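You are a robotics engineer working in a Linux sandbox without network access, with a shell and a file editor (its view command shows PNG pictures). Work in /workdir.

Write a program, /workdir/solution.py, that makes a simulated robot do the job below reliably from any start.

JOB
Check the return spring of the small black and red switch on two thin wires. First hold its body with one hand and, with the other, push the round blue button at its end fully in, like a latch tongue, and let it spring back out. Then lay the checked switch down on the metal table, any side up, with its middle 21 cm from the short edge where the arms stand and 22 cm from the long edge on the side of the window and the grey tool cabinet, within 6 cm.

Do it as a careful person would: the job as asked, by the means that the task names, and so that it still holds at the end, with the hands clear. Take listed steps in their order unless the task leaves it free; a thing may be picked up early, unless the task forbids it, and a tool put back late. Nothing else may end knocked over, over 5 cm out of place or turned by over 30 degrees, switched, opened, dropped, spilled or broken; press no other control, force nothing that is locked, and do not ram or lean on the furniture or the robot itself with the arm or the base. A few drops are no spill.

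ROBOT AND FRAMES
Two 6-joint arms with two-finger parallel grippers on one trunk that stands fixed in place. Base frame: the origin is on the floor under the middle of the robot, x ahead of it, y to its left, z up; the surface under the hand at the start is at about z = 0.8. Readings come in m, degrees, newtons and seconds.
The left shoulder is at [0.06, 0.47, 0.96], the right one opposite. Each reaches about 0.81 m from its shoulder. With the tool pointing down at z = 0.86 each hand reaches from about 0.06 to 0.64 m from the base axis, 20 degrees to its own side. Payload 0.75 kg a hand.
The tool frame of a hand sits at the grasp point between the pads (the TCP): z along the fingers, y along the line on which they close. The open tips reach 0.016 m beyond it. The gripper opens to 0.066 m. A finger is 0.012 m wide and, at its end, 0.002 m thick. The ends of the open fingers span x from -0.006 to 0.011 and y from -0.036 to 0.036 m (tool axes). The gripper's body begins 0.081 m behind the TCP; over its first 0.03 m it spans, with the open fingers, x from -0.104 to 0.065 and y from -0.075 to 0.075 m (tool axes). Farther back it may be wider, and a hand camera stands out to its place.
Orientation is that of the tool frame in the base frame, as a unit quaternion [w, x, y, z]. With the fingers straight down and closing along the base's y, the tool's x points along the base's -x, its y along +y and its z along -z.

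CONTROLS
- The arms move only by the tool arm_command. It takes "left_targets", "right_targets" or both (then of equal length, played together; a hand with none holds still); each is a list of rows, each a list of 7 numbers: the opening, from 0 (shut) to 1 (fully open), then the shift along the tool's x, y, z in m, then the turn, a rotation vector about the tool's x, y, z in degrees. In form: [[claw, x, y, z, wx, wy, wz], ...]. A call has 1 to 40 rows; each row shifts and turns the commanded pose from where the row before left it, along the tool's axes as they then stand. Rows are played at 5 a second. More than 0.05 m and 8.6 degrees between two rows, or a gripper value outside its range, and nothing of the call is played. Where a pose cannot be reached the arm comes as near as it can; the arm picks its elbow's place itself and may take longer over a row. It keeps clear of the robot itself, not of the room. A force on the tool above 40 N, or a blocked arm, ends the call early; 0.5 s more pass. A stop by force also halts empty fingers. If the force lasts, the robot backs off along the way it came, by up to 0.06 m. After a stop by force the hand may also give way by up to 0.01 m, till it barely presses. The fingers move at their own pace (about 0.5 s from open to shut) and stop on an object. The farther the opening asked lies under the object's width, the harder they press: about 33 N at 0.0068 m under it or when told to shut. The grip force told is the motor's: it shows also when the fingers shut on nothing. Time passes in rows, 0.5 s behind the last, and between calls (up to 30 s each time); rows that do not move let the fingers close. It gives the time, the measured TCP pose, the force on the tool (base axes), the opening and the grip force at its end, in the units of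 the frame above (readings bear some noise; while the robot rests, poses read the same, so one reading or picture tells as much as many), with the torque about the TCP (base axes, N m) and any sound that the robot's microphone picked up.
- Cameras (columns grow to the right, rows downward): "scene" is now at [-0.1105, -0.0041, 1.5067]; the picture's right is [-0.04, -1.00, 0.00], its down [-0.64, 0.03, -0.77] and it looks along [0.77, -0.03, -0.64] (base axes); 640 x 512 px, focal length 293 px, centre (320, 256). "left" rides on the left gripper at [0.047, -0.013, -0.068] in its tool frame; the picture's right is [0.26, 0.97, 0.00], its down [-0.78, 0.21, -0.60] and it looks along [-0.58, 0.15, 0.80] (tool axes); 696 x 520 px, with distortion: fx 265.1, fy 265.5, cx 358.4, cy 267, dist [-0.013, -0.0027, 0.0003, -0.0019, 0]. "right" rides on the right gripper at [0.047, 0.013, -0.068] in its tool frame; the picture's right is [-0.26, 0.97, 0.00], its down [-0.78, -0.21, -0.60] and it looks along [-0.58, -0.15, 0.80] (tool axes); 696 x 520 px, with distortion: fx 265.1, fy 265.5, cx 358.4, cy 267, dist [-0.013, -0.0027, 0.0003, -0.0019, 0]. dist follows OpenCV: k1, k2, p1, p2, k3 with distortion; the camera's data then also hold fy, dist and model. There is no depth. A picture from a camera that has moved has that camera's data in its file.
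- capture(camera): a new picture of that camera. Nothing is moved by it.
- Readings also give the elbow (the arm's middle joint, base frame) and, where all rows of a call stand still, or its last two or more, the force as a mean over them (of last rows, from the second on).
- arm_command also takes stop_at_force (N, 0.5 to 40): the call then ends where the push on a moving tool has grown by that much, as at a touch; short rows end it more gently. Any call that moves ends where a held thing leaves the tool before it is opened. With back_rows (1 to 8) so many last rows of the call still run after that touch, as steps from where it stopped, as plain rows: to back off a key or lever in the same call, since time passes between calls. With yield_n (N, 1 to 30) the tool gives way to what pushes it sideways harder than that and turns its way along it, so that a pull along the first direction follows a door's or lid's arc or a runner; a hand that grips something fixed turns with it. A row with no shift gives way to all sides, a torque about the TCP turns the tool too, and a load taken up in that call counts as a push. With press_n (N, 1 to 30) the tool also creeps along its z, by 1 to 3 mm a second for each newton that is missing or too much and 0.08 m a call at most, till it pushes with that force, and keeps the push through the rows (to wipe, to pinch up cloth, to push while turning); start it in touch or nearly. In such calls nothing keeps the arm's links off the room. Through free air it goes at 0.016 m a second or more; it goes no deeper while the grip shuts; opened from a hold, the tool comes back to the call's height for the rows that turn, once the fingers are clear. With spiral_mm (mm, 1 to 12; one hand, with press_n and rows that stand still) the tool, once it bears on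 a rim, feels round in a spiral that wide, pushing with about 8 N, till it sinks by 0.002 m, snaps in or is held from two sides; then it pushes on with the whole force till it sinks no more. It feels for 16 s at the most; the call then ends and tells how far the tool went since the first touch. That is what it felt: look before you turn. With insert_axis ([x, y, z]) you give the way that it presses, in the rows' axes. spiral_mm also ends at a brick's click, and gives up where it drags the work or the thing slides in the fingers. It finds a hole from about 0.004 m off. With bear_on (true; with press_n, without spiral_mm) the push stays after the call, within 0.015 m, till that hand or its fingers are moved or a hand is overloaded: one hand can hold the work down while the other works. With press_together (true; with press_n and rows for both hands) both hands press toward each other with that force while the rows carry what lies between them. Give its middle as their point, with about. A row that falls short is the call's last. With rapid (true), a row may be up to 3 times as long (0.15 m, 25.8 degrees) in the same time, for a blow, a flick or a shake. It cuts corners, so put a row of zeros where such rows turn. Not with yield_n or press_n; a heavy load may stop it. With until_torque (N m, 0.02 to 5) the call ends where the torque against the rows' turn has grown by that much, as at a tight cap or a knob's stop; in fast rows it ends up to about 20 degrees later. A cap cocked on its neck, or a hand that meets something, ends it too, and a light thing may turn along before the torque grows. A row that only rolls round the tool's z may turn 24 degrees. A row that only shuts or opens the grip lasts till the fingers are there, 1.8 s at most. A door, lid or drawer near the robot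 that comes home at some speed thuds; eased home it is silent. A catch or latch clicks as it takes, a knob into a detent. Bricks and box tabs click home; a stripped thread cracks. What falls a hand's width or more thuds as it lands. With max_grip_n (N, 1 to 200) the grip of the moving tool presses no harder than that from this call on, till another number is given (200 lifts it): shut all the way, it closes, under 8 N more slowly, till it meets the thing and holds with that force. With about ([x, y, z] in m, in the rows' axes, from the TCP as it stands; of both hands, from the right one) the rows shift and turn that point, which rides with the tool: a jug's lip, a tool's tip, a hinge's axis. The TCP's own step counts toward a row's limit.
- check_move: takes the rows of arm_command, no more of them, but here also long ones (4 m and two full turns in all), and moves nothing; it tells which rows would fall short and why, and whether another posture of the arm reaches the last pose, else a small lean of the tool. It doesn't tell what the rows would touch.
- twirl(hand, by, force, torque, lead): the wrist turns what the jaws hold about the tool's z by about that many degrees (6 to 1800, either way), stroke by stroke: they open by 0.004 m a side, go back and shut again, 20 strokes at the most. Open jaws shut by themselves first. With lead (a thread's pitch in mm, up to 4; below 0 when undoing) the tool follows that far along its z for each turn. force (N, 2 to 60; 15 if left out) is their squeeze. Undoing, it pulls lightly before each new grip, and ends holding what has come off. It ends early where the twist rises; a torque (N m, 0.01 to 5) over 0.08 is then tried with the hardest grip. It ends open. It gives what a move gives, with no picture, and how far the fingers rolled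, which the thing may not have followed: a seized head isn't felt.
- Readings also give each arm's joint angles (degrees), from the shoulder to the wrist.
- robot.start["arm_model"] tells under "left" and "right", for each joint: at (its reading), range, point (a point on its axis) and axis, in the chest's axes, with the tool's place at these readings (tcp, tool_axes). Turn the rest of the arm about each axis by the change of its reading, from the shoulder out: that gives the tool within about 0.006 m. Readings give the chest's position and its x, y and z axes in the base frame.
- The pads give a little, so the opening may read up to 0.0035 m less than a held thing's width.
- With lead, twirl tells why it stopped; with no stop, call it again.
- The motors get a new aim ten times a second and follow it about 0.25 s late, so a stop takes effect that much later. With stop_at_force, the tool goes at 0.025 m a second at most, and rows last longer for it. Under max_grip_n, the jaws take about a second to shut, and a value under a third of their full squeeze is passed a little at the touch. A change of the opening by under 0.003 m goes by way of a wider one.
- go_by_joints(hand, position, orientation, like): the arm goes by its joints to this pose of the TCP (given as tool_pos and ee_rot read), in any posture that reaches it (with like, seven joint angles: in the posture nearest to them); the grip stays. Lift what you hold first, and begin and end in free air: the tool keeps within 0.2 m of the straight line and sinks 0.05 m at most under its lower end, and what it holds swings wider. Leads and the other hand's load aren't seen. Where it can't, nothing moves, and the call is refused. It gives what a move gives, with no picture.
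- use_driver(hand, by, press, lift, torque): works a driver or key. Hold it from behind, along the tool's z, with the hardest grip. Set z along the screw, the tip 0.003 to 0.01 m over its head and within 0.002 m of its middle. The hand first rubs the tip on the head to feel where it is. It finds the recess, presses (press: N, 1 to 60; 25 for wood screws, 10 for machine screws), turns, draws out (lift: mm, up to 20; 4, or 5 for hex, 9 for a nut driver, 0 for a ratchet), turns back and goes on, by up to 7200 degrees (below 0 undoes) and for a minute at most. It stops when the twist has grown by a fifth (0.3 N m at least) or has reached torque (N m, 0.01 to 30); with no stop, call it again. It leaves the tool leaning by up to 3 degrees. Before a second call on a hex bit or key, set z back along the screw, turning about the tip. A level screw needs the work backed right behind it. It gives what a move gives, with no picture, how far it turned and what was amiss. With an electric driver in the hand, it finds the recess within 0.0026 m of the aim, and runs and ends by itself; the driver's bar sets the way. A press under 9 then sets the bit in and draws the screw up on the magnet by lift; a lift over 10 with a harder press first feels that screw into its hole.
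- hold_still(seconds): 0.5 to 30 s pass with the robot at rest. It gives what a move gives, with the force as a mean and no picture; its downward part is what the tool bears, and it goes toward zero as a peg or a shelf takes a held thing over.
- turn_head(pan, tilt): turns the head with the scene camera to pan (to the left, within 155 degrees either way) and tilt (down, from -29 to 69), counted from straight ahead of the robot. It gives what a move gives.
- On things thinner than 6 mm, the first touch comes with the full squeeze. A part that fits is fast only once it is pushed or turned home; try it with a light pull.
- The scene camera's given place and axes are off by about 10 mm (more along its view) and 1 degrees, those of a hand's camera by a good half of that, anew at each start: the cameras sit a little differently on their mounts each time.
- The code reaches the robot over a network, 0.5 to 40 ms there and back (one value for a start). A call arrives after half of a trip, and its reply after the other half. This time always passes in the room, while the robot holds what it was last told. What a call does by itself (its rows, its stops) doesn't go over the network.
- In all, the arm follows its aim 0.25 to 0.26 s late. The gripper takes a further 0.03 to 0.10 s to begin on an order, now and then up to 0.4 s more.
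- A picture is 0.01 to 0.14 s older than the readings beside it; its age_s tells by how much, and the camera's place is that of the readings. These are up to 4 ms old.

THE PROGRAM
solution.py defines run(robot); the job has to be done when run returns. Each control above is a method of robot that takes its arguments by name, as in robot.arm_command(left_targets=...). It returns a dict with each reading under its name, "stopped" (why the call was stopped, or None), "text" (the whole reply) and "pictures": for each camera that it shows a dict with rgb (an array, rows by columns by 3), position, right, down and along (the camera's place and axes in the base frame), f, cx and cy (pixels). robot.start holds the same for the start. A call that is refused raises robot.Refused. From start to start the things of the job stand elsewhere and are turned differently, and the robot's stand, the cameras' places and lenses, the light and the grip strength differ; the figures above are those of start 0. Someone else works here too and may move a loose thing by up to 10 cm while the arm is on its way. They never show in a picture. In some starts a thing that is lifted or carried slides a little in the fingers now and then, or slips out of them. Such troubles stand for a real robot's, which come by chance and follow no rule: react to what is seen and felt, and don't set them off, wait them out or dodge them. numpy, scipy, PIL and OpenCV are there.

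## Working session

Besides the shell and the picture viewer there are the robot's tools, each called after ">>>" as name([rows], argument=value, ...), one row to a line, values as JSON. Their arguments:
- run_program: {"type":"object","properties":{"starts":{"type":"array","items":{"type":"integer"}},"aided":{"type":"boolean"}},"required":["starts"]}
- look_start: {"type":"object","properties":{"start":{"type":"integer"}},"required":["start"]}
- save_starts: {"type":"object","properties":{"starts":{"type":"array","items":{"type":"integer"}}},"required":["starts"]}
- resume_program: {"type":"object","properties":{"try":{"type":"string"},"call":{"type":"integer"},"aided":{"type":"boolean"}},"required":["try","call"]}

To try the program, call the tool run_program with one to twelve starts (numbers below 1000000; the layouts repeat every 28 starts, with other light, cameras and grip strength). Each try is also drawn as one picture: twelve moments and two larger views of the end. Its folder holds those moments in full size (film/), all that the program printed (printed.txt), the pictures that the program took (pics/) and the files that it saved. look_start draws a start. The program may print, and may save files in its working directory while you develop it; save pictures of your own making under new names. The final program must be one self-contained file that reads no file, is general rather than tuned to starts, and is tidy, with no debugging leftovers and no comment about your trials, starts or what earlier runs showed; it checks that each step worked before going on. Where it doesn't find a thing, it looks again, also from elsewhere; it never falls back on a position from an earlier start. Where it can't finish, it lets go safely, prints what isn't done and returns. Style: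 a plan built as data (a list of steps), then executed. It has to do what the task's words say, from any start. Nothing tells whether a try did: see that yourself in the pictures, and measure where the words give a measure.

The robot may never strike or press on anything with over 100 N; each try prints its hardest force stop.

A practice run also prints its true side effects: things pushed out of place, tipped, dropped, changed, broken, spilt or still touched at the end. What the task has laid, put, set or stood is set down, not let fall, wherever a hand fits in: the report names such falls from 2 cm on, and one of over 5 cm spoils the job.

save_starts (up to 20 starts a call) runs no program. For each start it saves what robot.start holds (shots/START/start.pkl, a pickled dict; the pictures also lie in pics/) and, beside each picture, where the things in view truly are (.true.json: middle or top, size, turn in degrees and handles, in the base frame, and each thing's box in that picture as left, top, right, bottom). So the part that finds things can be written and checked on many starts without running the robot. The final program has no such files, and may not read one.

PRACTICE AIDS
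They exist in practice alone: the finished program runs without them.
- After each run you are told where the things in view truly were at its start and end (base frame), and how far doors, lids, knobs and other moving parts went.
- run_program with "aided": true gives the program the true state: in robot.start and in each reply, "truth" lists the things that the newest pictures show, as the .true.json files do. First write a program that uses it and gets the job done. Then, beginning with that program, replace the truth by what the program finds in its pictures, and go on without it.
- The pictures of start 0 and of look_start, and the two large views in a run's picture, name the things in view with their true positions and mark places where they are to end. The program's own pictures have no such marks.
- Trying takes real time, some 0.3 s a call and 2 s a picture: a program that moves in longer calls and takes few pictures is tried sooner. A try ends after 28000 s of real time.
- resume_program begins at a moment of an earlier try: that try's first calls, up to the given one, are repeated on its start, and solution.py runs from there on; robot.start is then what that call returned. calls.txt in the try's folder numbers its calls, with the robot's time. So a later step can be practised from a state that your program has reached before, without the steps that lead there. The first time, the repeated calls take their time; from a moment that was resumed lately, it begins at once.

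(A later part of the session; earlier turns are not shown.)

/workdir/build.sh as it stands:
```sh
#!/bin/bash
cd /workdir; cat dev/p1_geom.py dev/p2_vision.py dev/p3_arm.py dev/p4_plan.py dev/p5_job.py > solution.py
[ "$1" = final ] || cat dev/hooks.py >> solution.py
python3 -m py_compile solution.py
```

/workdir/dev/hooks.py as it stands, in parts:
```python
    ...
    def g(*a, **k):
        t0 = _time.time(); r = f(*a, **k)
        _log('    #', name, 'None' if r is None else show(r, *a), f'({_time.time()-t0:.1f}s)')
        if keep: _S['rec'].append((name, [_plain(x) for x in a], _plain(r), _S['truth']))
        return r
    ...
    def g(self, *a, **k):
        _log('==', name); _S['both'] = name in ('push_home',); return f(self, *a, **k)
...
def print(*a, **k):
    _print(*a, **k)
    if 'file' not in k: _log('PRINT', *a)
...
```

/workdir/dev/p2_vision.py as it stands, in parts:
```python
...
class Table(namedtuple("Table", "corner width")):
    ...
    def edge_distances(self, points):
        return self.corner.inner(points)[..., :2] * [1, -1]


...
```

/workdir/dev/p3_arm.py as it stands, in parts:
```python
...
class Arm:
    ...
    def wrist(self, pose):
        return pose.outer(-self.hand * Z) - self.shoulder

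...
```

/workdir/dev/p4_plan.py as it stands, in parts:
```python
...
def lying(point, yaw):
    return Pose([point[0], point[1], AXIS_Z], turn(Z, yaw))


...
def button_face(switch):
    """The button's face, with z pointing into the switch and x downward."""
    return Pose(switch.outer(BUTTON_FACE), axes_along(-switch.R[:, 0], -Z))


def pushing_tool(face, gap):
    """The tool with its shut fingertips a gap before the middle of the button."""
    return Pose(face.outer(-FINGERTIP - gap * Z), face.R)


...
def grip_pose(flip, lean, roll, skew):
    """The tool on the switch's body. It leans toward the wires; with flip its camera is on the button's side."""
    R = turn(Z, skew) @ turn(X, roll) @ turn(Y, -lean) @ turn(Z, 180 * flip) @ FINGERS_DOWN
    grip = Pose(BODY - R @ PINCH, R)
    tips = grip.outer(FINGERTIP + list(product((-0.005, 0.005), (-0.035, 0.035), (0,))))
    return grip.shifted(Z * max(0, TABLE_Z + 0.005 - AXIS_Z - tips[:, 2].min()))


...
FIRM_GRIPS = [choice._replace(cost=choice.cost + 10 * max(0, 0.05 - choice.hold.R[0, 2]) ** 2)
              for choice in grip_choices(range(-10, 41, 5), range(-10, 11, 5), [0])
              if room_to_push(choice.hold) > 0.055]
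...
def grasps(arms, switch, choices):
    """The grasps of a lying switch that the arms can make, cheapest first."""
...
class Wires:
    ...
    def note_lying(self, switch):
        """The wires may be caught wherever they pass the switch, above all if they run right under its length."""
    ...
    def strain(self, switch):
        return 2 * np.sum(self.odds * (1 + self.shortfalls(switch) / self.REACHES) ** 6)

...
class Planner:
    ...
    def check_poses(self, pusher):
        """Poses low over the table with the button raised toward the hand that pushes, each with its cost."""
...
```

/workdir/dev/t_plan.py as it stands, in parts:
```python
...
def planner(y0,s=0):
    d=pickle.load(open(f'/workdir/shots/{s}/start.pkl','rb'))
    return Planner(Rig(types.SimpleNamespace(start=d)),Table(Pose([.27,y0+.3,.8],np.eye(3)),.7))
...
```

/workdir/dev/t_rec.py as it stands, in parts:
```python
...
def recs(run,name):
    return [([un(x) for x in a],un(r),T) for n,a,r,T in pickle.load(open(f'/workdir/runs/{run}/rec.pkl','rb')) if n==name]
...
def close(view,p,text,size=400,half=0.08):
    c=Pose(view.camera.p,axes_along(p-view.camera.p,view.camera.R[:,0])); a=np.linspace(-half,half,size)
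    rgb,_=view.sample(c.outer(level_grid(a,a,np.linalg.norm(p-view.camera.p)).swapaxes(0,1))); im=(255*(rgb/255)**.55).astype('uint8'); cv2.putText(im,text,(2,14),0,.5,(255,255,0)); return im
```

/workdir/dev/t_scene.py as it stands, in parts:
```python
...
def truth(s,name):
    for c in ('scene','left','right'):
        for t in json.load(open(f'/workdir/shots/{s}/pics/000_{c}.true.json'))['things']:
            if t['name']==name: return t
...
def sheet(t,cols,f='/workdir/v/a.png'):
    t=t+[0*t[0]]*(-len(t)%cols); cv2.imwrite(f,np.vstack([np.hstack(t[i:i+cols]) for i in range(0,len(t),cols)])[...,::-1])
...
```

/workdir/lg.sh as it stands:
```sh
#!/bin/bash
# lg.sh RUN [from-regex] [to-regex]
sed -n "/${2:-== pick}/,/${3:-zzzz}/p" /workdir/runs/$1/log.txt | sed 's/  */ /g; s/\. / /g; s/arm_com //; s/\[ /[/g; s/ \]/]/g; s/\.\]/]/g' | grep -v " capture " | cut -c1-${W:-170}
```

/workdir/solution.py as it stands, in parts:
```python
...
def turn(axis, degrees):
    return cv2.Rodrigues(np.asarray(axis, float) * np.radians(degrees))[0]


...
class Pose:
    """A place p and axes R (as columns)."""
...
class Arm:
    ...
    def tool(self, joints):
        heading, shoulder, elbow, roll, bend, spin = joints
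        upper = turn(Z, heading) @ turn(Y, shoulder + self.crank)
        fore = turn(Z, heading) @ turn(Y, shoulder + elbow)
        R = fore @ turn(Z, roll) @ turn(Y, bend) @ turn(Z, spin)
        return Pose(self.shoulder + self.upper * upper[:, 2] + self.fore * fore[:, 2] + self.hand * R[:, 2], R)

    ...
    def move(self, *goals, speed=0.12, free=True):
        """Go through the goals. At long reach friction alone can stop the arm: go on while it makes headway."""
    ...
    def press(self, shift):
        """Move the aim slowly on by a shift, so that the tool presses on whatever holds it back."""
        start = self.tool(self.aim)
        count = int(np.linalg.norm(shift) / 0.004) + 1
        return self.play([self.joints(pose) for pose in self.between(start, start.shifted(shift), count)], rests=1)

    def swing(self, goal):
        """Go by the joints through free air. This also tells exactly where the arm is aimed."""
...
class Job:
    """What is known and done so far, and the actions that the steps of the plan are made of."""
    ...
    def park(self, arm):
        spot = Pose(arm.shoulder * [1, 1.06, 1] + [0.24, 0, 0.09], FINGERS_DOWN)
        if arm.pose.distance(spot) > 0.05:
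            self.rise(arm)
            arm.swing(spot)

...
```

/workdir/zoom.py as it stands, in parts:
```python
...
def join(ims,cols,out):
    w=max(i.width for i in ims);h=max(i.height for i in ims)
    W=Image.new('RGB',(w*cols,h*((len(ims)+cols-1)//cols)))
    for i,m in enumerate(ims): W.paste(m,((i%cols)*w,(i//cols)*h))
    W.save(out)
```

>>> run_program(starts=[115,143,171,199,124,152,180,156], aided=true)

```text
start 115: the program ran to its end; ended at 481 s after 390 calls; force stops 33, the hardest at 44 N; side effects: none; picture: runs/016_start115/film.png
truly, at the start (base frame, m): panel push button middle [0.567, 0.024, 0.817], turned 94.0 degrees; blue button middle [0.566, 0.057, 0.816], slid to 0.0029 (shut 0.0, open 0.004); aluminium plate top [0.4, 0.15, 0.8], turned 90.0 degrees; screwdriver middle [0.327, -0.197, 0.808], turned -54.0 degrees; ruler middle [0.5, -0.13, 0.801], turned 180.0 degrees; felt pen cap middle [0.371, 0.273, 0.806], turned 37.0 degrees; paper slip middle [0.373, 0.122, 0.8], its own corners [[0.407, 0.08, 0.8], [0.4, 0.169, 0.8], [0.34, 0.165, 0.8], [0.347, 0.075, 0.8]], 100% lying open; slim felt pen middle [0.336, 0.318, 0.806], turned 37.0 degrees; button wire middle [0.573, 0.073, 0.814]; button wire middle [0.581, 0.063, 0.807]; pendant cable middle [0.518, 0.081, 0.729]
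truly, at the end (base frame, m): panel push button middle [0.542, 0.166, 0.817], turned -86.0 degrees; blue button middle [0.542, 0.13, 0.817], slid to -0.0 (shut 0.0, open 0.004); aluminium plate top [0.4, 0.15, 0.8], turned 90.0 degrees; slim felt pen middle [0.336, 0.318, 0.806], turned 37.0 degrees; felt pen cap middle [0.371, 0.273, 0.806], turned 37.0 degrees; screwdriver middle [0.327, -0.197, 0.808], turned -54.0 degrees
truly, parts that move: blue button slides from 0 (shut) to 4 (open) mm: 2.9 at the start, -0 to 4 on the way, -0 at the end; emergency stop button slides from 0 (shut) to 5 (open) mm: 0 at the start, 0 to 0 on the way, 0 at the end; pendant minus key slides from 0 (shut) to 2 (open) mm: -0 at the start, -0 to -0 on the way, -0 at the end
Could not push the blue button in and let it spring back: the blue button was not found.
Could not push the blue button in and let it spring back: the switch sits askew in the fingers.
Could not hold the switch's body: the fingers could not be set round the switch.
Could not push the blue button in and let it spring back: the wires hold the switch back.
Could not hold the switch's body: the fingers did not close squarely on the switch.
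Could not hold the switch's body: the fingers did not close squarely on the switch.
Could not hold the switch's body: the fingers did not close squarely on the switch.
Could not push the blue button in and let it spring back: the wires hold the switch back.
solution.py:50: RuntimeWarning: invalid value encountered in divide
  return np.asarray(vector, float) / np.linalg.norm(vector)
Could not push the blue button in and let it spring back: the wires hold the switch back.
Could not see it lie there with the hands clear: the switch lies 10 cm from its place.
Not done: hold the switch's body; lay the switch at its place; see it lie there with the hands clear.

start 143: the program ran to its end; ended at 577 s after 459 calls; force stops 31, the hardest at 43 N; side effects: none; picture: runs/016_start143/film.png
truly, at the start (base frame, m): panel push button middle [0.567, 0.024, 0.817], turned 94.0 degrees; aluminium plate top [0.4, 0.15, 0.8], turned 90.0 degrees; felt pen cap middle [0.371, 0.273, 0.806], turned 37.0 degrees; slim felt pen middle [0.336, 0.318, 0.806], turned 37.0 degrees; paper slip middle [0.373, 0.123, 0.8], its own corners [[0.407, 0.08, 0.8], [0.4, 0.17, 0.8], [0.34, 0.165, 0.8], [0.347, 0.076, 0.8]], 100% lying open; pendant cable middle [0.518, 0.081, 0.729]
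truly, at the end (base frame, m): panel push button middle [0.499, 0.227, 0.818], turned -59.0 degrees; aluminium plate top [0.4, 0.15, 0.8], turned 90.0 degrees; slim felt pen middle [0.336, 0.318, 0.806], turned 37.0 degrees; felt pen cap middle [0.371, 0.273, 0.806], turned 37.0 degrees; screwdriver middle [0.327, -0.197, 0.808], turned -54.0 degrees; button wire middle [0.535, 0.207, 0.817]; button wire middle [0.517, 0.193, 0.807]
truly, parts that move: emergency stop button slides from 0 (shut) to 5 (open) mm: 0 at the start, 0 to 0 on the way, 0 at the end; blue button slides from 0 (shut) to 4 (open) mm: 0.1 at the start, 0 to 4 on the way, -0 at the end
Could not push the blue button in and let it spring back: the fingertips could not be set before the button.
Could not push the blue button in and let it spring back: the blue button was not found.
Could not push the blue button in and let it spring back: the switch sits askew in the fingers.
Could not push the blue button in and let it spring back: the switch slipped out of the fingers.
Could not push the blue button in and let it spring back: the wires hold the switch back.
solution.py:50: RuntimeWarning: invalid value encountered in divide
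  return np.asarray(vector, float) / np.linalg.norm(vector)
Could not push the blue button in and let it spring back: the wires hold the switch back.
Could not see it lie there with the hands clear: the switch lies 11 cm from its place.
Could not see it lie there with the hands clear: the switch lies 10 cm from its place.
Could not see it lie there with the hands clear: the switch lies 7 cm from its place.
Done: the button went fully in and sprang back, and the switch lies at its place.

start 171: the program ran to its end; ended at 415 s after 273 calls; force stops 0; side effects: none; picture: runs/016_start171/film.png
truly, at the start (base frame, m): panel push button middle [0.567, 0.024, 0.817], turned 94.0 degrees; aluminium plate top [0.4, 0.15, 0.8], turned 90.0 degrees; screwdriver middle [0.327, -0.197, 0.808], turned -54.0 degrees; ruler middle [0.5, -0.13, 0.801], turned 180.0 degrees; felt pen cap middle [0.371, 0.273, 0.806], turned 37.0 degrees; slim felt pen middle [0.336, 0.318, 0.806], turned 37.0 degrees; paper slip middle [0.373, 0.122, 0.8], its own corners [[0.407, 0.08, 0.8], [0.4, 0.169, 0.8], [0.34, 0.165, 0.8], [0.347, 0.075, 0.8]], 100% lying open; pendant cable middle [0.518, 0.081, 0.729]; folded cardboard strip middle [0.759, -0.141, 0.852], turned 93.0 degrees
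truly, at the end (base frame, m): panel push button middle [0.493, 0.211, 0.819], turned 28.0 degrees; aluminium plate top [0.4, 0.15, 0.8], turned 90.0 degrees; slim felt pen middle [0.336, 0.318, 0.806], turned 37.0 degrees; felt pen cap middle [0.371, 0.273, 0.806], turned 37.0 degrees; screwdriver middle [0.327, -0.197, 0.808], turned -54.0 degrees; button wire middle [0.526, 0.181, 0.817]
truly, parts that move: blue button slides from 0 (shut) to 4 (open) mm: 2.9 at the start, -0 to 4 on the way, -0 at the end; emergency stop button slides from 0 (shut) to 5 (open) mm: 0 at the start, 0 to 0 on the way, 0 at the end; pendant minus key slides from 0 (shut) to 2 (open) mm: -0 at the start, -0 to -0 on the way, -0 at the end
Could not hold the switch's body: the fingers could not be set round the switch.
Could not hold the switch's body: the fingers could not be set round the switch.
Could not hold the switch's body: the fingers could not be set round the switch.
Could not hold the switch's body: the fingers could not be set round the switch.
Could not hold the switch's body: the switch slipped out of the fingers.
Could not see it lie there with the hands clear: the switch still moves.
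Done: the button went fully in and sprang back, and the switch lies at its place.

start 199: the program ran to its end; ended at 225 s after 154 calls; force stops 0; side effects: none; picture: runs/016_start199/film.png
truly, at the start (base frame, m): panel push button middle [0.567, 0.024, 0.817], turned 94.0 degrees; blue button middle [0.566, 0.057, 0.816], slid to 0.0029 (shut 0.0, open 0.004); aluminium plate top [0.4, 0.15, 0.8], turned 90.0 degrees; felt pen cap middle [0.371, 0.273, 0.806], turned 37.0 degrees; slim felt pen middle [0.336, 0.318, 0.806], turned 37.0 degrees; paper slip middle [0.373, 0.122, 0.8], its own corners [[0.407, 0.08, 0.8], [0.4, 0.169, 0.8], [0.34, 0.165, 0.8], [0.347, 0.075, 0.8]], 100% lying open; pendant cable middle [0.518, 0.081, 0.729]
truly, at the end (base frame, m): panel push button middle [0.493, 0.228, 0.817], turned -26.0 degrees; aluminium plate top [0.4, 0.15, 0.8], turned 90.0 degrees; slim felt pen middle [0.336, 0.318, 0.806], turned 37.0 degrees; felt pen cap middle [0.371, 0.273, 0.806], turned 37.0 degrees; screwdriver middle [0.327, -0.197, 0.808], turned -54.0 degrees; button wire middle [0.513, 0.18, 0.812]
truly, parts that move: blue button slides from 0 (shut) to 4 (open) mm: 2.9 at the start, -0 to 4 on the way, -0 at the end; emergency stop button slides from 0 (shut) to 5 (open) mm: 0 at the start, 0 to 0 on the way, 0 at the end
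Could not hold the switch's body: the fingers could not be set round the switch.
Could not hold the switch's body: the switch slipped out of the fingers.
Could not hold the switch's body: the fingers could not be set round the switch.
Done: the button went fully in and sprang back, and the switch lies at its place.

start 124: the program ran to its end; ended at 225 s after 162 calls; force stops 4, the hardest at 40 N; side effects: none; picture: runs/016_start124/film.png
truly, at the start (base frame, m): panel push button middle [0.497, 0.074, 0.817], turned 84.0 degrees; aluminium plate top [0.4, 0.1, 0.8], turned 90.0 degrees; felt pen cap middle [0.371, 0.223, 0.806], turned 37.0 degrees; slim felt pen middle [0.336, 0.268, 0.806], turned 37.0 degrees; paper slip middle [0.373, 0.072, 0.8], its own corners [[0.407, 0.03, 0.8], [0.4, 0.119, 0.8], [0.34, 0.115, 0.8], [0.347, 0.025, 0.8]], 100% lying open; screwdriver middle [0.327, -0.247, 0.808], turned -54.0 degrees; button wire middle [0.503, 0.079, 0.815]; ruler middle [0.5, -0.18, 0.801], turned 180.0 degrees; button wire middle [0.559, 0.05, 0.804]; pendant cable middle [0.521, 0.028, 0.729]
truly, at the end (base frame, m): panel push button middle [0.493, 0.183, 0.818], turned -163.0 degrees; aluminium plate top [0.4, 0.1, 0.8], turned 90.0 degrees; slim felt pen middle [0.336, 0.268, 0.806], turned 37.0 degrees; screwdriver middle [0.327, -0.247, 0.808], turned -54.0 degrees; felt pen cap middle [0.371, 0.223, 0.806], turned 37.0 degrees; ruler middle [0.5, -0.18, 0.801], turned 180.0 degrees
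truly, parts that move: blue button slides from 0 (shut) to 4 (open) mm: -0 at the start, -0 to 4 on the way, -0 at the end
Could not see it lie there with the hands clear: the switch lies 5 cm from its place.
Could not see it lie there with the hands clear: the switch lies 5 cm from its place.
Could not lay the switch at its place: the switch slipped out of the fingers.
Could not see it lie there with the hands clear: the switch lies 5 cm from its place.
Done: the button went fully in and sprang back, and the switch lies at its place.

start 152: the program ran to its end; ended at 143 s after 106 calls; force stops 4, the hardest at 40 N; side effects: none; picture: runs/016_start152/film.png
truly, at the start (base frame, m): panel push button middle [0.497, 0.074, 0.817], turned 84.0 degrees; blue button middle [0.502, 0.11, 0.816], slid to -0.0 (shut 0.0, open 0.004); aluminium plate top [0.4, 0.1, 0.8], turned 90.0 degrees; paper slip middle [0.373, 0.072, 0.8], its own corners [[0.407, 0.03, 0.8], [0.4, 0.119, 0.8], [0.34, 0.115, 0.8], [0.347, 0.025, 0.8]], 100% lying open; screwdriver middle [0.327, -0.247, 0.808], turned -54.0 degrees; button wire middle [0.503, 0.079, 0.815]; ruler middle [0.5, -0.18, 0.801], turned 180.0 degrees; button wire middle [0.559, 0.05, 0.804]; slim felt pen middle [0.336, 0.268, 0.806], turned 37.0 degrees; pendant cable middle [0.521, 0.028, 0.729]; felt pen cap middle [0.371, 0.223, 0.806], turned 37.0 degrees; folded cardboard strip middle [0.759, -0.191, 0.852], turned 93.0 degrees
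truly, at the end (base frame, m): panel push button middle [0.499, 0.158, 0.817], turned -17.0 degrees; aluminium plate top [0.4, 0.1, 0.8], turned 90.0 degrees; slim felt pen middle [0.336, 0.268, 0.806], turned 37.0 degrees; screwdriver middle [0.327, -0.247, 0.808], turned -54.0 degrees; felt pen cap middle [0.371, 0.223, 0.806], turned 37.0 degrees; ruler middle [0.5, -0.18, 0.801], turned 180.0 degrees
truly, parts that move: blue button slides from 0 (shut) to 4 (open) mm: -0 at the start, -0 to 4 on the way, -0 at the end
Could not see it lie there with the hands clear: the switch lies 6 cm from its place.
Done: the button went fully in and sprang back, and the switch lies at its place.

start 180: the program ran to its end; ended at 149 s after 104 calls; force stops 3, the hardest at 40 N; side effects: none; picture: runs/016_start180/film.png
truly, at the start (base frame, m): panel push button middle [0.497, 0.075, 0.817], turned 84.0 degrees; blue button middle [0.502, 0.11, 0.816], slid to -0.0 (shut 0.0, open 0.004); aluminium plate top [0.4, 0.1, 0.8], turned 90.0 degrees; paper slip middle [0.373, 0.073, 0.8], its own corners [[0.407, 0.03, 0.8], [0.4, 0.12, 0.8], [0.34, 0.115, 0.8], [0.347, 0.026, 0.8]], 100% lying open; screwdriver middle [0.327, -0.247, 0.808], turned -54.0 degrees; slim felt pen middle [0.336, 0.268, 0.806], turned 37.0 degrees; ruler middle [0.5, -0.18, 0.801], turned -180.0 degrees; button wire middle [0.503, 0.079, 0.815]; felt pen cap middle [0.371, 0.223, 0.806], turned 37.0 degrees; button wire middle [0.559, 0.05, 0.804]; pendant cable middle [0.521, 0.029, 0.729]
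truly, at the end (base frame, m): panel push button middle [0.506, 0.143, 0.818], turned 12.0 degrees; aluminium plate top [0.4, 0.1, 0.8], turned 90.0 degrees; slim felt pen middle [0.336, 0.268, 0.806], turned 37.0 degrees; screwdriver middle [0.327, -0.247, 0.808], turned -54.0 degrees; felt pen cap middle [0.371, 0.223, 0.806], turned 37.0 degrees; ruler middle [0.5, -0.18, 0.801], turned -180.0 degrees
truly, parts that move: blue button slides from 0 (shut) to 4 (open) mm: -0 at the start, -0 to 4 on the way, -0 at the end
Could not push the blue button in and let it spring back: the switch slipped out of the fingers.
Could not see it lie there with the hands clear: the switch lies 6 cm from its place.
Done: the button went fully in and sprang back, and the switch lies at its place.

start 156: the program ran to its end; ended at 147 s after 110 calls; force stops 3, the hardest at 40 N; side effects: none; picture: runs/016_start156/film.png
truly, at the start (base frame, m): panel push button middle [0.612, -0.154, 0.818], turned -104.0 degrees; aluminium plate top [0.4, 0.0, 0.8], turned 90.0 degrees; felt pen cap middle [0.371, 0.123, 0.806], turned 37.0 degrees; slim felt pen middle [0.336, 0.168, 0.806], turned 37.0 degrees; paper slip middle [0.373, -0.028, 0.8], its own corners [[0.407, -0.07, 0.8], [0.4, 0.019, 0.8], [0.34, 0.015, 0.8], [0.347, -0.075, 0.8]], 100% lying open; screwdriver middle [0.327, -0.347, 0.808], turned -54.0 degrees; button wire middle [0.579, -0.056, 0.814]; button wire middle [0.584, -0.075, 0.811]; pendant cable middle [0.519, -0.071, 0.729]; ruler middle [0.5, -0.28, 0.801], turned 180.0 degrees
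truly, at the end (base frame, m): panel push button middle [0.493, 0.08, 0.818], turned 157.0 degrees; blue button middle [0.46, 0.094, 0.814], slid to -0.0 (shut 0.0, open 0.004); aluminium plate top [0.4, 0.0, 0.8], turned 90.0 degrees; screwdriver middle [0.327, -0.347, 0.808], turned -54.0 degrees; ruler middle [0.5, -0.28, 0.801], turned 180.0 degrees; slim felt pen middle [0.336, 0.168, 0.806], turned 37.0 degrees
truly, parts that move: blue button slides from 0 (shut) to 4 (open) mm: -0 at the start, -0 to 4 on the way, -0 at the end
Could not see it lie there with the hands clear: the switch lies 5 cm from its place.
Done: the button went fully in and sprang back, and the switch lies at its place.
```

```bash
cd /workdir; for s in 115 143; do ./st.sh 016_start$s | sed 's/STOP@[0-9]*:./S/g' | grep "H(\|---" | cut -c1-260; done; grep -n "^PRINT" runs/016_start115/log.txt | head -3;  grep -n "^PRINT" runs/016_start143/log.txt | head -3
```

```text
--- 016_start115
  fetch 11054L170 left f0 l-36 r-5 s10 c0.8/1.4 b -2/1.8>-30/0.4 1.56(z-4) 1.48(z-3) 1.38(z-2) H(-4,-1,1)l-2 1.37(z+0) 
  check 11044L170 left f0 l10 r0 s-0 c0.0/6.5 b -37/0.4>127/0.8>-16/1.9 1.07(z-3) 0.69(z-1) H(-3,-2,-2)l5 d0.1 d0.3 PUSH <click@75> d0.1 d0.1 d0.1 BNONE BNONE BNONE TROUBLE H(2,-1,-0)l4 1.11(z+0) 
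  check 21044L169 left f0 l10 r0 s-0 c0.0/6.6 b 82/0.3>127/0.8>-16/2.0 1.62(z-4) 1.42(z-3) H(2,-2,-4)l3 d0.2 d0.4 PUSH S d0.8 d0.5 TROUBLE H(2,-1,-0)l4 1.16(z+0) 
  check 21043L169 left f0 l20 r-10 s-0 c2.0/9.7 b 88/0.2>124/2.3>-31/2.4 1.47(z-1) 1.47(z-0) 1.36(z+0) S S H(4,-5,-2)TAUT75 S S H(-0,-1,1)TAUT43 S H(0,1,-2)TAUT15 TROUBLE S H(-0,2,-1)TAUT62 S H(0,-2,1)TAUT37 S H(0,-0,1)TAUT12 H(0,0,-1) 1.08(z+0) 
  check 40132L163 left f1 l30 r-10 s-0 c0.8/10.3 b 117/0.7>-204/1.6>-46/3.7 1.40(z+1) 1.38(z+3) 1.31(z+3) S S H(-3,6,-13)TAUT48 S H(0,-0,-1)TAUT25 S H(-0,0,1)TAUT1 TROUBLE S H(0,-0,-1)TAUT67 S H(-0,0,0)TAUT43 S H(0,0,1)TAUT19 H(0,0,0) 1.00(z+0) 
  check 00037L126 left f1 l-10 r-5 s-0 c0.8/17.2 b 91/1.2>123/4.4>14/8.8 1.42(z+2) 1.52(z+4) 1.43(z+5) S S H(-2,-5,20)TAUT26 S H(-0,-0,1)TAUT-1 S H(0,-0,-0)TAUTnan TROUBLE S H(0,-0,0)TAUT32 S H(-0,-1,2)TAUT8 S H(0,0,-0)TAUT-1 H(0,-0,-1) 1.17(z+0) 
  check 00064L126 left f1 l-10 r0 s-0 c0.5/18.7 b 108/1.8>123/5.2>14/9.7 1.43(z+6) 1.44(z+7) 1.48(z+4) H(-1,0,15)TAUT-5 H(1,-2,-4)l-4 d0.1 d0.0 PUSH <click@352> <click,@355> d1.0 S S H(-1,0,0)TAUT48 S S H(-0,-0,0)TAUT19 S S H(-0,1,-1)TAUT4 S S H(-1,-0,1)TAUT18
--- 016_start143
  fetch 11054L169 left f0 l-36 r-5 s10 c0.8/1.5 b -4/1.7>-30/0.4 1.60(z-4) 1.53(z-4) 1.48(z-2) H(-3,-3,6)l1 1.30(z+0) 
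  check 11054L169 left f0 l10 r0 s-0 c0.0/6.0 b -37/0.5>127/0.9>-17/1.9 1.46(z-4) 1.06(z-3) 0.94(z-2) H(-1,-2,-0)l3 d0.1 d0.1 PUSH d0.2 d0.2 d0.2 TROUBLE H(-0,-0,1)l0 1.16(z+0) 
  check 11044L169 left f0 l10 r0 s-0 c0.0/6.1 b 104/0.5>127/0.8>-17/2.0 1.59(z-4) 1.32(z-2) H(-0,-2,-2)l2 d0.4 d0.1 PUSH d-0.9 d-1.2 d-0.5 BNONE BNONE BNONE TROUBLE H(0,1,-1)l-1 1.19(z+0) 
  check 11044L169 left f0 l10 r0 s-0 c0.0/6.3 b 67/0.4>127/0.8>-17/2.0 1.62(z-3) 1.39(z-3) H(-0,-1,-2)l-1 d0.5 d0.2 PUSH S d0.8 d-0.1 TROUBLE H(0,-0,-0)l-18 1.34(z+0) 
  check 21043L169 left f1 l-5 r0 s-0 c0.3/7.4 b 125/0.2>127/0.7>13/2.2 1.53(z-2) 1.56(z-2) S H(-0,0,-2)TAUT39 S H(-3,-3,4)TAUT14 S H(-2,3,-2)TAUT-1 TROUBLE S H(-1,-2,1)TAUT10 S H(0,-1,-2)l-2 1.24(z+0) 
  check 10071L141 left f1 l20 r-10 s-0 c2.6/17.8 b 133/1.9>123/4.0>-2/6.2 1.35(z-3) 1.27(z-2) S S H(-2,1,-4)TAUT38 S S H(0,-1,-1)TAUT-5 S S H(0,1,-3)TAUTnan TROUBLE S S H(0,1,2)TAUT41 S H(0,0,1)TAUT18 H(0,-0,-0) 1.05(z+0) 
  check 00090L127 left f0 l10 r5 s-0 c0.4/17.4 b 45/0.6>123/6.4>-32/7.5 1.32(z+3) 1.47(z+2) 1.50(z+2) H(0,-4,3)l0 S H(0,1,0)TAUT11 S H(-0,-1,-0)l1 d0.1 d0.1 PUSH <click@336> <click,@339> d-1.0 S H(-1,-0,6)TAUT59 S H(0,-3,4)TAUT30 S H(-0,2,-5)TAUT6 S S H(0,0,1)
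  place 00090L127 left f0 l8 r5 s0 c0.1/10.8 b 28/0.4>-17/7.5 1.40(z+4) 1.51(z+2) 1.48(z+3) S S H(1,-2,-6)TAUT54 S S H(-1,1,5)TAUT25 S H(0,-1,2)TAUT2 S S H(-1,0,0)TAUT13 H(0,-0,-1)l7 0.92(z+0) TROUBLE 0.94(z+0) 
  place 00090L126 left f0 l8 r0 s-0 c0.0/13.6 b -3/0.1>-47/8.5 1.65(z+3) 1.52(z+3) 1.23(z+4) S S H(2,0,-12)TAUT48 H(1,-1,-2)l5 1.28(z+0) TROUBLE 1.27(z+0) 
  place 00090L126 left f0 l-0 r0 s-0 c0.0/14.0 b -45/0.3>13/10.8 1.60(z-4) 1.62(z-6) 1.50(z-2) H(3,-1,-2)l5 H(-0,0,1)l1 H(0,-0,-1)l2 H(-1,4,-14)TAUT3 H(0,-2,-1)l2 1.22(z+0) Fmax 41
179:PRINT Could not push the blue button in and let it spring back: the blue button was not found.
264:PRINT Could not push the blue button in and let it spring back: the switch sits askew in the fingers.
331:PRINT Could not hold the switch's body: the fingers could not be set round the switch.
221:PRINT Could not push the blue button in and let it spring back: the fingertips could not be set before the button.
348:PRINT Could not push the blue button in and let it spring back: the blue button was not found.
434:PRINT Could not push the blue button in and let it spring back: the switch sits askew in the fingers.
```

```bash
cd /workdir && for s in 115 143; do echo "-- $s"; W=150 ./lg.sh 016_start$s "== check_spring" "^PRINT" | sed '/^PRINT/q' | grep -v "err \[" | head -32; done
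```

```text
-- 115
-- 143
```

```bash
cd /workdir && for s in 115 143; do echo "-- $s"; W=160 ./lg.sh 016_start$s "== aim" "^PRINT" | sed '/^PRINT/q' | grep -v "err \[\|button_depth" | sed 's/ o[0-9.]*//g; s/([0-9.]*s)//' | head -42; done
```

```text
-- 115
== aim
 59 84.9 right n7 [515.9 95.6 880.2] F[-23 -19 4] T[532, 161, 843] -110 31 B0.0002
 60 85.8 right n2 [520.2 93.2 880.3] F[12 10 -3] T[532, 161, 843] -110 31 B0.0001
 # find_button [531 124.7 862.4] moved [-6.7 -0.9 -2.8] turned [-0 -0.1 -0] true [-0.7 12.8 -0.1] [-1.2 -1.6] 
 62 87.1 right n3 [523.5 105.1 881.2] F[-23 -22 4] T[532, 161, 843] -110 31 B0.0002
 # find_button [530.2 124.3 862.1] moved [0.6 0.7 -0.4] turned [0.1 -0.1 -0] true [-1.3 12.1 0.2] [-1.2 -1.5] 
== push_home
 64 88.6 right n4 [526.9 111.8 877.2] F[-24 -24 6] | [532.2 160.8 854.4] F[19 -3 -10] T[534, 163, 843] -110 31 B0.0002
 65 89.7 right n3 [529.1 117 877.1] F[-28 -26 8] | [534.4 165 854] F[20 1 -9] T[536, 167, 843] -110 31 B0.0002
 66 90.8 right n3 [531.3 121.2 876] F[-26 -25 9] | [536.4 169 853.4] F[19 3 -9] T[538, 171, 843] -110 30 B-0.0
 67 92.0 right n3 [532.2 123.3 875.5] F[-24 -23 10] | [537.4 170.9 853] F[18 3 -8] T[539, 173, 842] -110 30 B-0.0
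 68 92.7 right n3 [532.1 123.6 875.6] F[-24 -23 10] | [537.2 171.1 853.1] F[3 7 -11] T[539, 174, 842] -110 30 B-0.0
 69 93.8 right n3 [532 124.2 875.4] F[-22 -24 12] | [537.2 171.8 853.3] F[4 8 -11] T[539, 174, 842] -110 30 B0.0001
 70 94.9 right n3 [532.2 124.7 875.9] F[2 -3 10] | [537.5 172.2 853.4] F[5 9 -11] T[539, 175, 842] -110 30 B-0.0
 71 96.0 right n3 [532.3 125.3 875.3] F[7 0 10] | [537.8 173.2 853.2] F[5 8 -11] T[540, 176, 842] -110 30 B0.0
 72 97.2 right n3 [532.1 126.1 875] F[2 -3 13] | [537.9 173.7 853] F[6 9 -12] T[540, 176, 842] -110 30 B-0.0
 73 98.3 right n3 [533.1 125.9 874.7] F[9 2 11] | [538 174.2 853] F[4 9 -11] T[540, 177, 842] -110 30 B-0.0
 74 99.4 right n3 [533.2 125.9 874] F[8 1 12] | [538 174.6 852.8] F[5 10 -10] T[540, 177, 842] -110 29 B-0.0
 75 102.3 right n12 [470.3 103.5 903.6] F[20 19 -8] | [531.4 159.9 856.8] F[4 1 -8] heard: click T[533, 162, 846] -110 29 B0.0001
 # find_button [530.2 124.7 857.4] moved [3.7 0.2 2.8] turned [-0 -0.2 -0] true [-7.4 11.3 -2.5] [-2.5 -1.2] 
 # find_button [530.3 124.7 857.4] moved [0.1 -0.1 -0] turned [-0.5 -1.4 -0] true [-7.5 11.4 -2.2] [-1.2 -1.7] 
 78 103.5 right n2 [473.3 105.5 909.3] F[6 7 1] | [531.4 159.6 857.3] F[5 1 -9] T[533, 162, 846] -110 29 B0.0002
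 # find_button [530.2 125.1 859.4] moved [-1.9 0.2 -0.7] turned [-0.1 -0.6 -0] true [-5.6 11.2 -1.5] [-0.6 -1.8] 
== aim
 80 105.6 right n7 [517.2 89.7 887.7] F[-19 -16 6] T[533, 162, 847] -110 29 B0.0002
 81 106.5 right n2 [515.6 90.3 880.2] F[-21 -18 5] T[534, 162, 847] -110 29 B-0.0
 82 107.4 right n2 [518.1 89.5 880.3] F[-11 -11 5] T[534, 162, 847] -110 29 B-0.0
 83 108.4 right n2 [516.8 89.4 878.7] F[-20 -17 5] T[534, 162, 847] -110 29 B0.0001
 # find_button None 
 85 109.6 right n3 [505.8 71.7 873.3] F[20 19 -8] T[534, 162, 848] -110 29 B0.0003
 # find_button None 
 87 110.8 right n3 [499.5 56.8 875] F[19 18 -8] T[534, 162, 848] -110 28
 # find_button None 
 89 112.0 right n3 [492.8 43.6 878.6] F[17 17 -9] T[534, 162, 848] -110 28
 90 113.7 right n6 [482.7 16.3 957.3] F[-3 -1 -9] T[534, 162, 849] -110 28
 91 115.6 go_by_j right n0 [304.2 -496.4 1045.2] F[14 -0 4] T[534, 162, 849] -110 28
 92 116.7 right n1 [303.2 -498.3 1045] F[14 0 4] T[534, 162, 849] -110 28
PRINT Could not push the blue button in and let it spring back: the blue button was not found.
-- 143
== aim
 60 86.7 right n7 [522.2 81.4 883] F[-21 -17 5] T[532, 151, 842] -107 28 B0.0002
 61 87.9 right n2 [522.2 81.8 882.5] F[-17 -14 5] T[532, 150, 842] -107 28 B0.0
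 # find_button [530 107.6 865.7] moved [-3.2 -0.6 -9.2] turned [0.4 -0.3 -0] true [1.4 11.2 8.1] [0.9 -0.9] 
 63 89.0 right n2 [524.6 86.3 882.4] F[-18 -18 5] T[532, 150, 842] -107 29 B0.0002
 # find_button [530.2 108 865.2] moved [0.3 -0.1 0.6] turned [0.5 -0.4 -0] true [1.2 11.3 7.3] [1.3 -0.4] 
== push_home
 65 90.5 right n4 [526.3 96.2 876.4] F[-19 -19 7] | [531 151 852.2] F[-1 2 0] T[532, 150, 842] -107 29 B0.0003
 66 91.6 right n3 [528.8 100 875.3] F[-24 -21 7] | [532.6 153.7 851.6] F[3 4 1] T[533, 153, 842] -106 28 B0.0004
 67 92.8 right n3 [531.7 102.6 874.9] F[-24 -24 9] | [533.6 156.4 850.8] F[1 5 0] T[535, 156, 841] -106 28 B0.0003
 68 93.9 right n3 [534.2 106.1 873.6] F[-25 -25 9] | [535.8 160 850.2] F[2 7 0] T[537, 159, 840] -106 28 B0.0003
 69 95.0 right n3 [536.4 110 872.1] F[-25 -26 11] | [537.6 164 849.3] F[2 9 -2] T[539, 163, 839] -106 28 B0.0004
 70 96.2 right n3 [539.1 113.9 871.7] F[-27 -27 13] | [539.1 167.5 848.1] F[4 11 -3] T[540, 167, 838] -105 28 B0.0004
 71 97.3 right n3 [540.7 117.5 871.3] F[-26 -27 12] | [540.7 170.5 847.2] F[4 12 -1] T[542, 170, 837] -105 27 B0.0004
 72 98.0 right n3 [540.6 117.7 871.1] F[-24 -26 11] | [540.7 170.6 847] F[2 13 -2] T[542, 170, 837] -105 27 B0.0004
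 73 99.0 right n3 [540.6 117.9 870.4] F[-17 -20 11] | [540.7 170.8 846.6] F[2 13 -2] T[542, 170, 837] -105 27 B0.0004
 74 100.1 right n3 [540.4 118.1 870.1] F[-15 -20 12] | [540.7 171 846.2] F[2 14 -2] T[542, 171, 836] -105 27 B0.0004
 75 101.2 right n3 [540.7 118.6 870.2] F[1 -8 10] | [540.7 171.2 845.7] F[1 14 -2] T[542, 171, 836] -105 27 B0.0004
 76 104.2 right n12 [468.9 78.3 906.4] F[18 17 -8] | [527.7 148.9 846.8] F[-1 1 -2] T[529, 149, 836] -107 27 B0.0002
 # find_button [528.2 113.7 851.5] moved [10 3.3 10.7] turned [-0 0 0] true [-1.1 11.2 -2.8] [-0.5 -0.8] 
 # find_button [528.2 113.6 851.7] moved [-0.1 -0 -0.1] turned [-0.1 0.8 -0] true [-1 11.2 -2.6] [-1.3 -1] 
 79 105.6 right n3 [467.9 85.6 909] F[-13 -16 5] | [527.6 148.9 846.9] F[-0 2 -2] T[529, 149, 836] -107 27 B0.0002
 80 106.6 right n2 [467.9 87.3 904.2] F[-14 -14 6] | [527.6 148.9 846.9] F[0 0 -2] T[529, 149, 836] -107 27 B0.0002
 81 107.5 right n2 [466.3 89.8 903.6] F[-16 -16 5] | [527.6 148.9 846.9] F[0 1 -2] T[529, 149, 836] -107 27 B0.0002
 82 108.4 right n2 [467.9 89.5 903.6] F[-6 -8 4] | [527.6 148.9 846.9] F[-0 2 -2] T[529, 149, 836] -107 27 B0.0002
 # find_button [528.1 112.9 851.7] moved [0.4 -0.1 -0.6] turned [-0.3 -0.8 -0] true [-1.3 11.3 -1.9] [-0.5 -1.3] 
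== aim
 84 110.5 right n7 [519.1 72.3 871.4] F[-20 -16 5] T[529, 149, 836] -107 27 B0.0002
 85 111.5 right n2 [516.1 75 871] F[-15 -14 6] T[529, 149, 836] -107 27 B0.0002
 86 112.4 right n2 [515.7 75.8 871.6] F[-3 -4 4] T[529, 149, 836] -107 27 B0.0002
 87 113.3 right n2 [514.5 76.2 871.4] F[-18 -14 6] T[529, 149, 836] -107 27 B0.0002
 # find_button [529.7 112.3 858.3] moved [-5.8 -1.6 -3.2] turned [0 -0 0] true [4.5 12.9 1.3] [-0.5 -1.3] 
 89 114.6 right n3 [518.9 85.6 871.1] F[-18 -18 7] T[529, 149, 836] -107 27 B0.0002
 90 115.6 right n2 [519 85.8 871.2] F[-16 -16 6] T[529, 149, 836] -107 27 B0.0002
 91 116.5 right n2 [519 86 871.4] F[-15 -15 6] T[529, 149, 836] -107 27 B0.0002
 92 117.5 right n2 [519.2 86.2 871.6] F[-14 -13 6] T[529, 149, 836] -107 27 B0.0002
 # find_button [529.7 113.8 857.2] moved [0.3 0.4 1.8] turned [-0.1 0 -0] true [4.2 12.5 -0.5] [-0.6 -1.3] 
 94 118.5 right n2 [518.2 87.5 870.1] F[-18 -18 6] T[529, 149, 836] -107 27 B0.0
 95 119.5 right n2 [518.6 87.9 870] F[-18 -17 6] T[529, 149, 837] -107 27 B0.0001
 96 120.4 right n2 [518.1 88.3 870] F[-9 -10 4] T[529, 149, 837] -107 27 B0.0001
 97 121.4 right n2 [517.1 88.6 870.1] F[-19 -18 5] T[529, 149, 837] -107 27 B0.0001
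 # find_button [529.9 113.9 857.2] moved [-0 -0.1 0.1] turned [-0 0 -0] true [4.3 12.6 -0.6] [-0.6 -1.4] 
```

```bash
cd /workdir/dev && cat > t_b2.py <<'E'
from t_rec import *
ims=[]
for spec in sys.argv[1:]:
    run,ns=spec.split(':'); ns=list(map(int,ns.split(',')))
    for a,r,T in recs(run,'find_button'):
        if a[0].n in ns: ims.append(close(a[0],(r or a[1]).p,f'{run} {a[0].n}',380,0.035))
sheet(ims,4)
E
python3 t_b2.py 016_start115:58,63,76,84 016_start143:59,64,77,98
```

```text
(no output)
```

View /workdir/v/a.png

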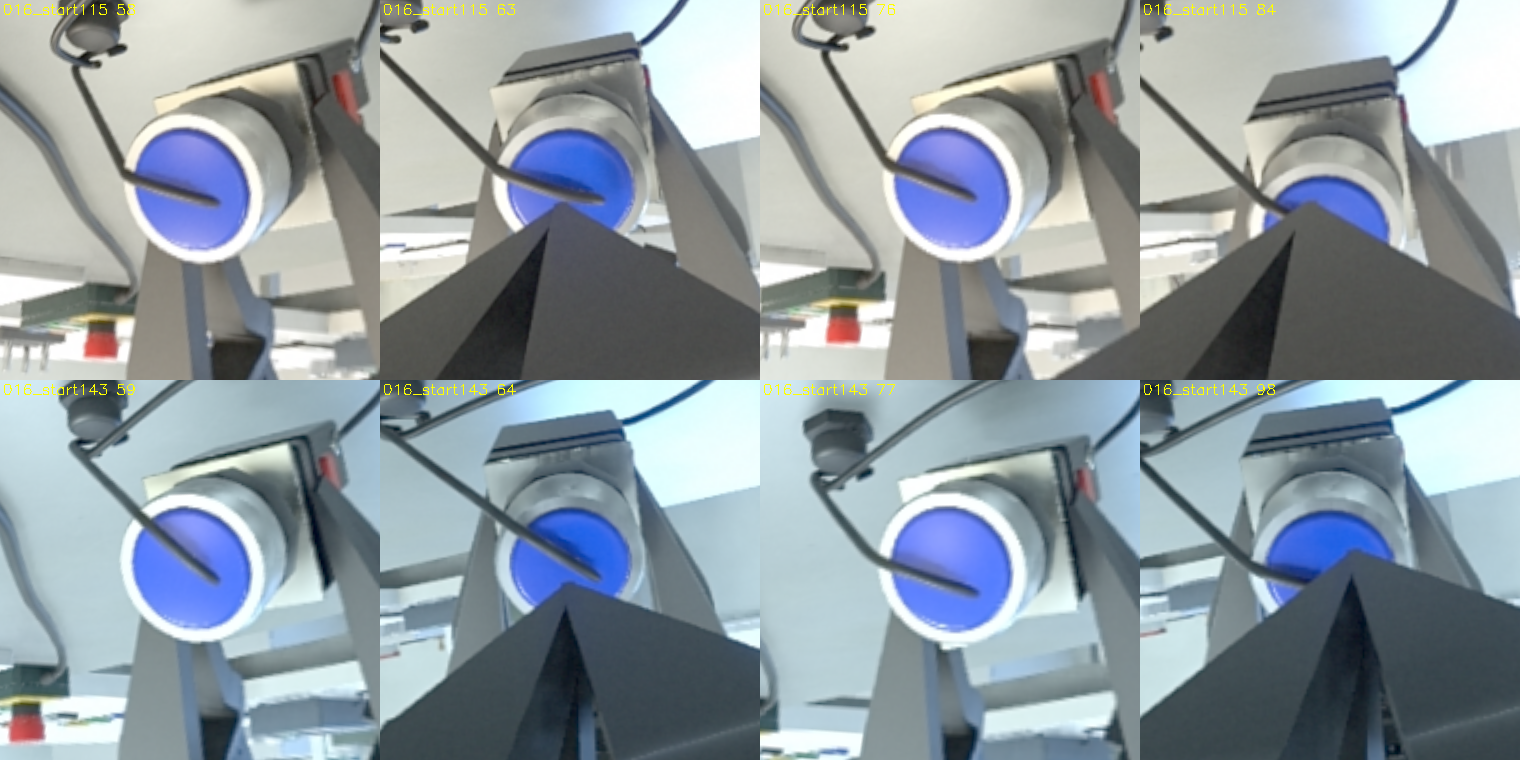

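```bash
cd /workdir/dev && python3 - <<'E'
from t_plan import *
for s in range(18):
    y0=truth(s,'aluminium plate')['top'][1]; t=truth(s,'panel push button'); P=planner(y0,s); sw=lying(t['centre'],t['yaw'])
    print(s,y0,[a.name for a in P.holders],[(a.name,round(g[0].cost,1)) for a in P.rig.arms for g in [grasps([a],sw,FIRM_GRIPS)] if g])
a=P.rig.arms[1]; print(a.upper+a.fore,a.hand)
s=3; t=truth(s,'panel push button'); P=planner(.15,s); sw=lying(t['centre'],t['yaw']); a=P.rig.arms[1]
for lean in (40,45,50):
  print([(lean,r,round(a.strain(sw@grip_pose(0,lean,r,0)),1),round(np.linalg.norm(a.wrist(sw@grip_pose(0,lean,r,0))),3)) for r in (0,-5,-10,-15)])
P.wires.note_lying(sw)
C=P.check_poses(a)
for p in sorted(C,key=C.get)[:8]: print(P.table.edge_distances(p.p),round(p.yaw),round(np.degrees(np.arcsin(p.R[2,0]))),round(C[p],2),round(P.wires.strain(p),2),round(np.linalg.norm(a.wrist(pushing_tool(button_face(p),0))),3))
E
```

```text
0 0.1 ['left'] []
1 -0.1 ['left', 'right'] [('right', 1.0)]
2 0.05 ['left'] [('left', 0.2)]
3 0.15 ['left'] []
4 0.1 ['left'] []
5 0.0 ['left'] [('right', 0.3)]
6 -0.1 ['left', 'right'] [('right', 0.1)]
7 -0.1 ['left', 'right'] [('right', 0.2)]
8 -0.1 ['left', 'right'] [('right', 0.8)]
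9 0.1 ['left'] [('left', 0.0)]
10 0.05 ['left'] [('left', 1.2), ('right', np.float64(2.8))]
11 0.1 ['left'] [('left', np.float64(0.1))]
12 0.1 ['left'] [('left', np.float64(0.3)), ('right', 0.7)]
13 0.05 ['left'] [('right', np.float64(2.6))]
14 0.1 ['left'] [('left', 0.0)]
15 0.0 ['left'] []
16 0.0 ['left'] [('right', np.float64(1.8))]
17 0.15 ['left'] []
0.6059101097664767 0.19971534743228925
[(40, 0, inf, np.float64(0.631)), (40, -5, inf, np.float64(0.618)), (40, -10, inf, np.float64(0.606)), (40, -15, 0.7, np.float64(0.595))]
[(45, 0, inf, np.float64(0.623)), (45, -5, inf, np.float64(0.612)), (45, -10, inf, np.float64(0.601)), (45, -15, 0.4, np.float64(0.59))]
[(50, 0, inf, np.float64(0.617)), (50, -5, inf, np.float64(0.607)), (50, -10, inf, np.float64(0.596)), (50, -15, 0.7, np.float64(0.586))]
[0.25 0.31] -110 32 2.17 0.94 0.564
[0.25 0.35] -110 42 2.43 1.92 0.563
[0.25 0.35] -90 22 2.6 1.7 0.569
[0.25 0.35] -130 42 2.64 2.0 0.55
[0.25 0.31] -110 22 2.66 0.88 0.544
[0.25 0.35] -110 22 2.81 1.91 0.516
[0.22 0.31] -90 22 2.92 1.71 0.571
[0.22 0.31] -130 42 2.97 2.67 0.564
```

```bash
cd /workdir && sed -n '/^ 84 110.5/,/^ 97 121/p' runs/016_start143/log.txt | grep "err" | sed 's/  */ /g'; echo; cat runs/01[3-6]*/log.txt | grep "err \[" | sed 's/.*lead *\[//; s/\]//' | python3 -c "
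import sys,numpy as np
A=np.array([list(map(float,l.split())) for l in sys.stdin]); np.set_printoptions(precision=1,suppress=True); print(len(A)); print(np.percentile(A,[0.5,5,25,50,75,95,99.5],axis=0))"; python3 - <<'E'
import glob,re,collections
c=collections.Counter()
for f in sorted(glob.glob('/workdir/runs/01[1-6]*/log.txt')):
    s=open(f).read()
    for m in re.finditer(r'== aim\n(.*?)(== push_home|PRINT)',s,re.S):
        c[(m[1].count('find_button'),m[2][:4])]+=1
print(sorted(c.items()))
E
```

```text
 err [ 0.1 -7.3 -2.7] 0.5 lead [ 0.3 1.6 -4.3 -2.1 0.2 2.8]
 err [-2.9 -4.6 -3.1] 0.5 lead [ 0.5 1.6 -4.3 -2.1 0.4 2.8]
 err [-3.3 -3.8 -2.5] 0.7 lead [ 0.5 1.6 -4.2 -2.2 0.4 3.1]
 err [-4.5 -3.4 -2.7] 0.8 lead [ 0.4 1.6 -4.2 -2.1 0.4 3. ]
 err [-5. -5.3 -3.1] 0.7 lead [ 0.5 2.1 -5.3 -3.2 0.5 4.1]
 err [-4.9 -5.1 -3. ] 0.7 lead [ 0.6 2.1 -5.3 -3.5 0.4 4.4]
 err [-4.9 -4.9 -2.8] 0.7 lead [ 0.5 2. -5.2 -3.4 0.4 4.3]
 err [-4.7 -4.7 -2.6] 0.7 lead [ 0.5 2. -5.1 -3.3 0.4 4.1]
 err [-5.7 -5. -3.1] 0.8 lead [ 0.5 2.2 -5.7 -3.7 0.7 4.8]
 err [-5.3 -4.6 -3.2] 0.6 lead [ 0.5 2.1 -5.4 -3.5 0.8 4.2]
 err [-5.8 -4.2 -3.2] 0.7 lead [ 0.4 2.1 -5.3 -3.4 1. 4.2]

1630
[[-1.  -3.5 -9.5 -3.4 -1.2 -1.4]
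 [-0.3 -3.1 -5.  -0.9 -0.7 -0.6]
 [-0.1 -2.4 -1.  -0.2 -0.3 -0.2]
 [ 0.1 -0.5 -0.5  0.   0.   0. ]
 [ 0.2 -0.2  0.1  0.2  0.4  0.3]
 [ 0.5  1.6  0.6  0.7  2.   1. ]
 [ 1.6  3.9  1.4  1.4  4.9  4.1]]
[((2, '== p'), 59), ((3, '== p'), 3), ((3, 'PRIN'), 1), ((4, '== p'), 1), ((4, 'PRIN'), 1), ((5, '== p'), 1), ((5, 'PRIN'), 2), ((7, '== p'), 1)]
```

```bash
cd /workdir && ./build.sh final && cat >> solution.py <<'E'


def run(robot):
    np.set_printoptions(precision=1, suppress=True)
    job = Job(robot); a = job.rig.arms[1]
    job.park(job.rig.arms[0])
    face = button_face(Pose([0.52, 0.14, 0.87], turn(Z, -110) @ turn(Y, -30)))
    g = pushing_tool(face, 0.02)
    a.swing(g); a.move(g); a.move(g)
    def show(tag):
        extra = [l for l in job.rig.reading["text"].split("\n") if not l.startswith(("left_", "right_", "t:", "chest", "head"))]
        print(tag, "aim %.1f read %.1f" % (1000 * np.linalg.norm(a.wrist(a.tool(a.aim))), 1000 * np.linalg.norm(a.wrist(a.pose))),
              "elbow", job.rig.reading["right_joint angles"][3], " ".join(extra)[:170])
    show("start")
    for i in range(8):
        a.press(0.01 * face.R[:, 2]); show(i)
    a.move(g); show("back"); a.move(g); show("back"); print(a.limits[2], a.crank)
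E
```

```text
(no output)
```

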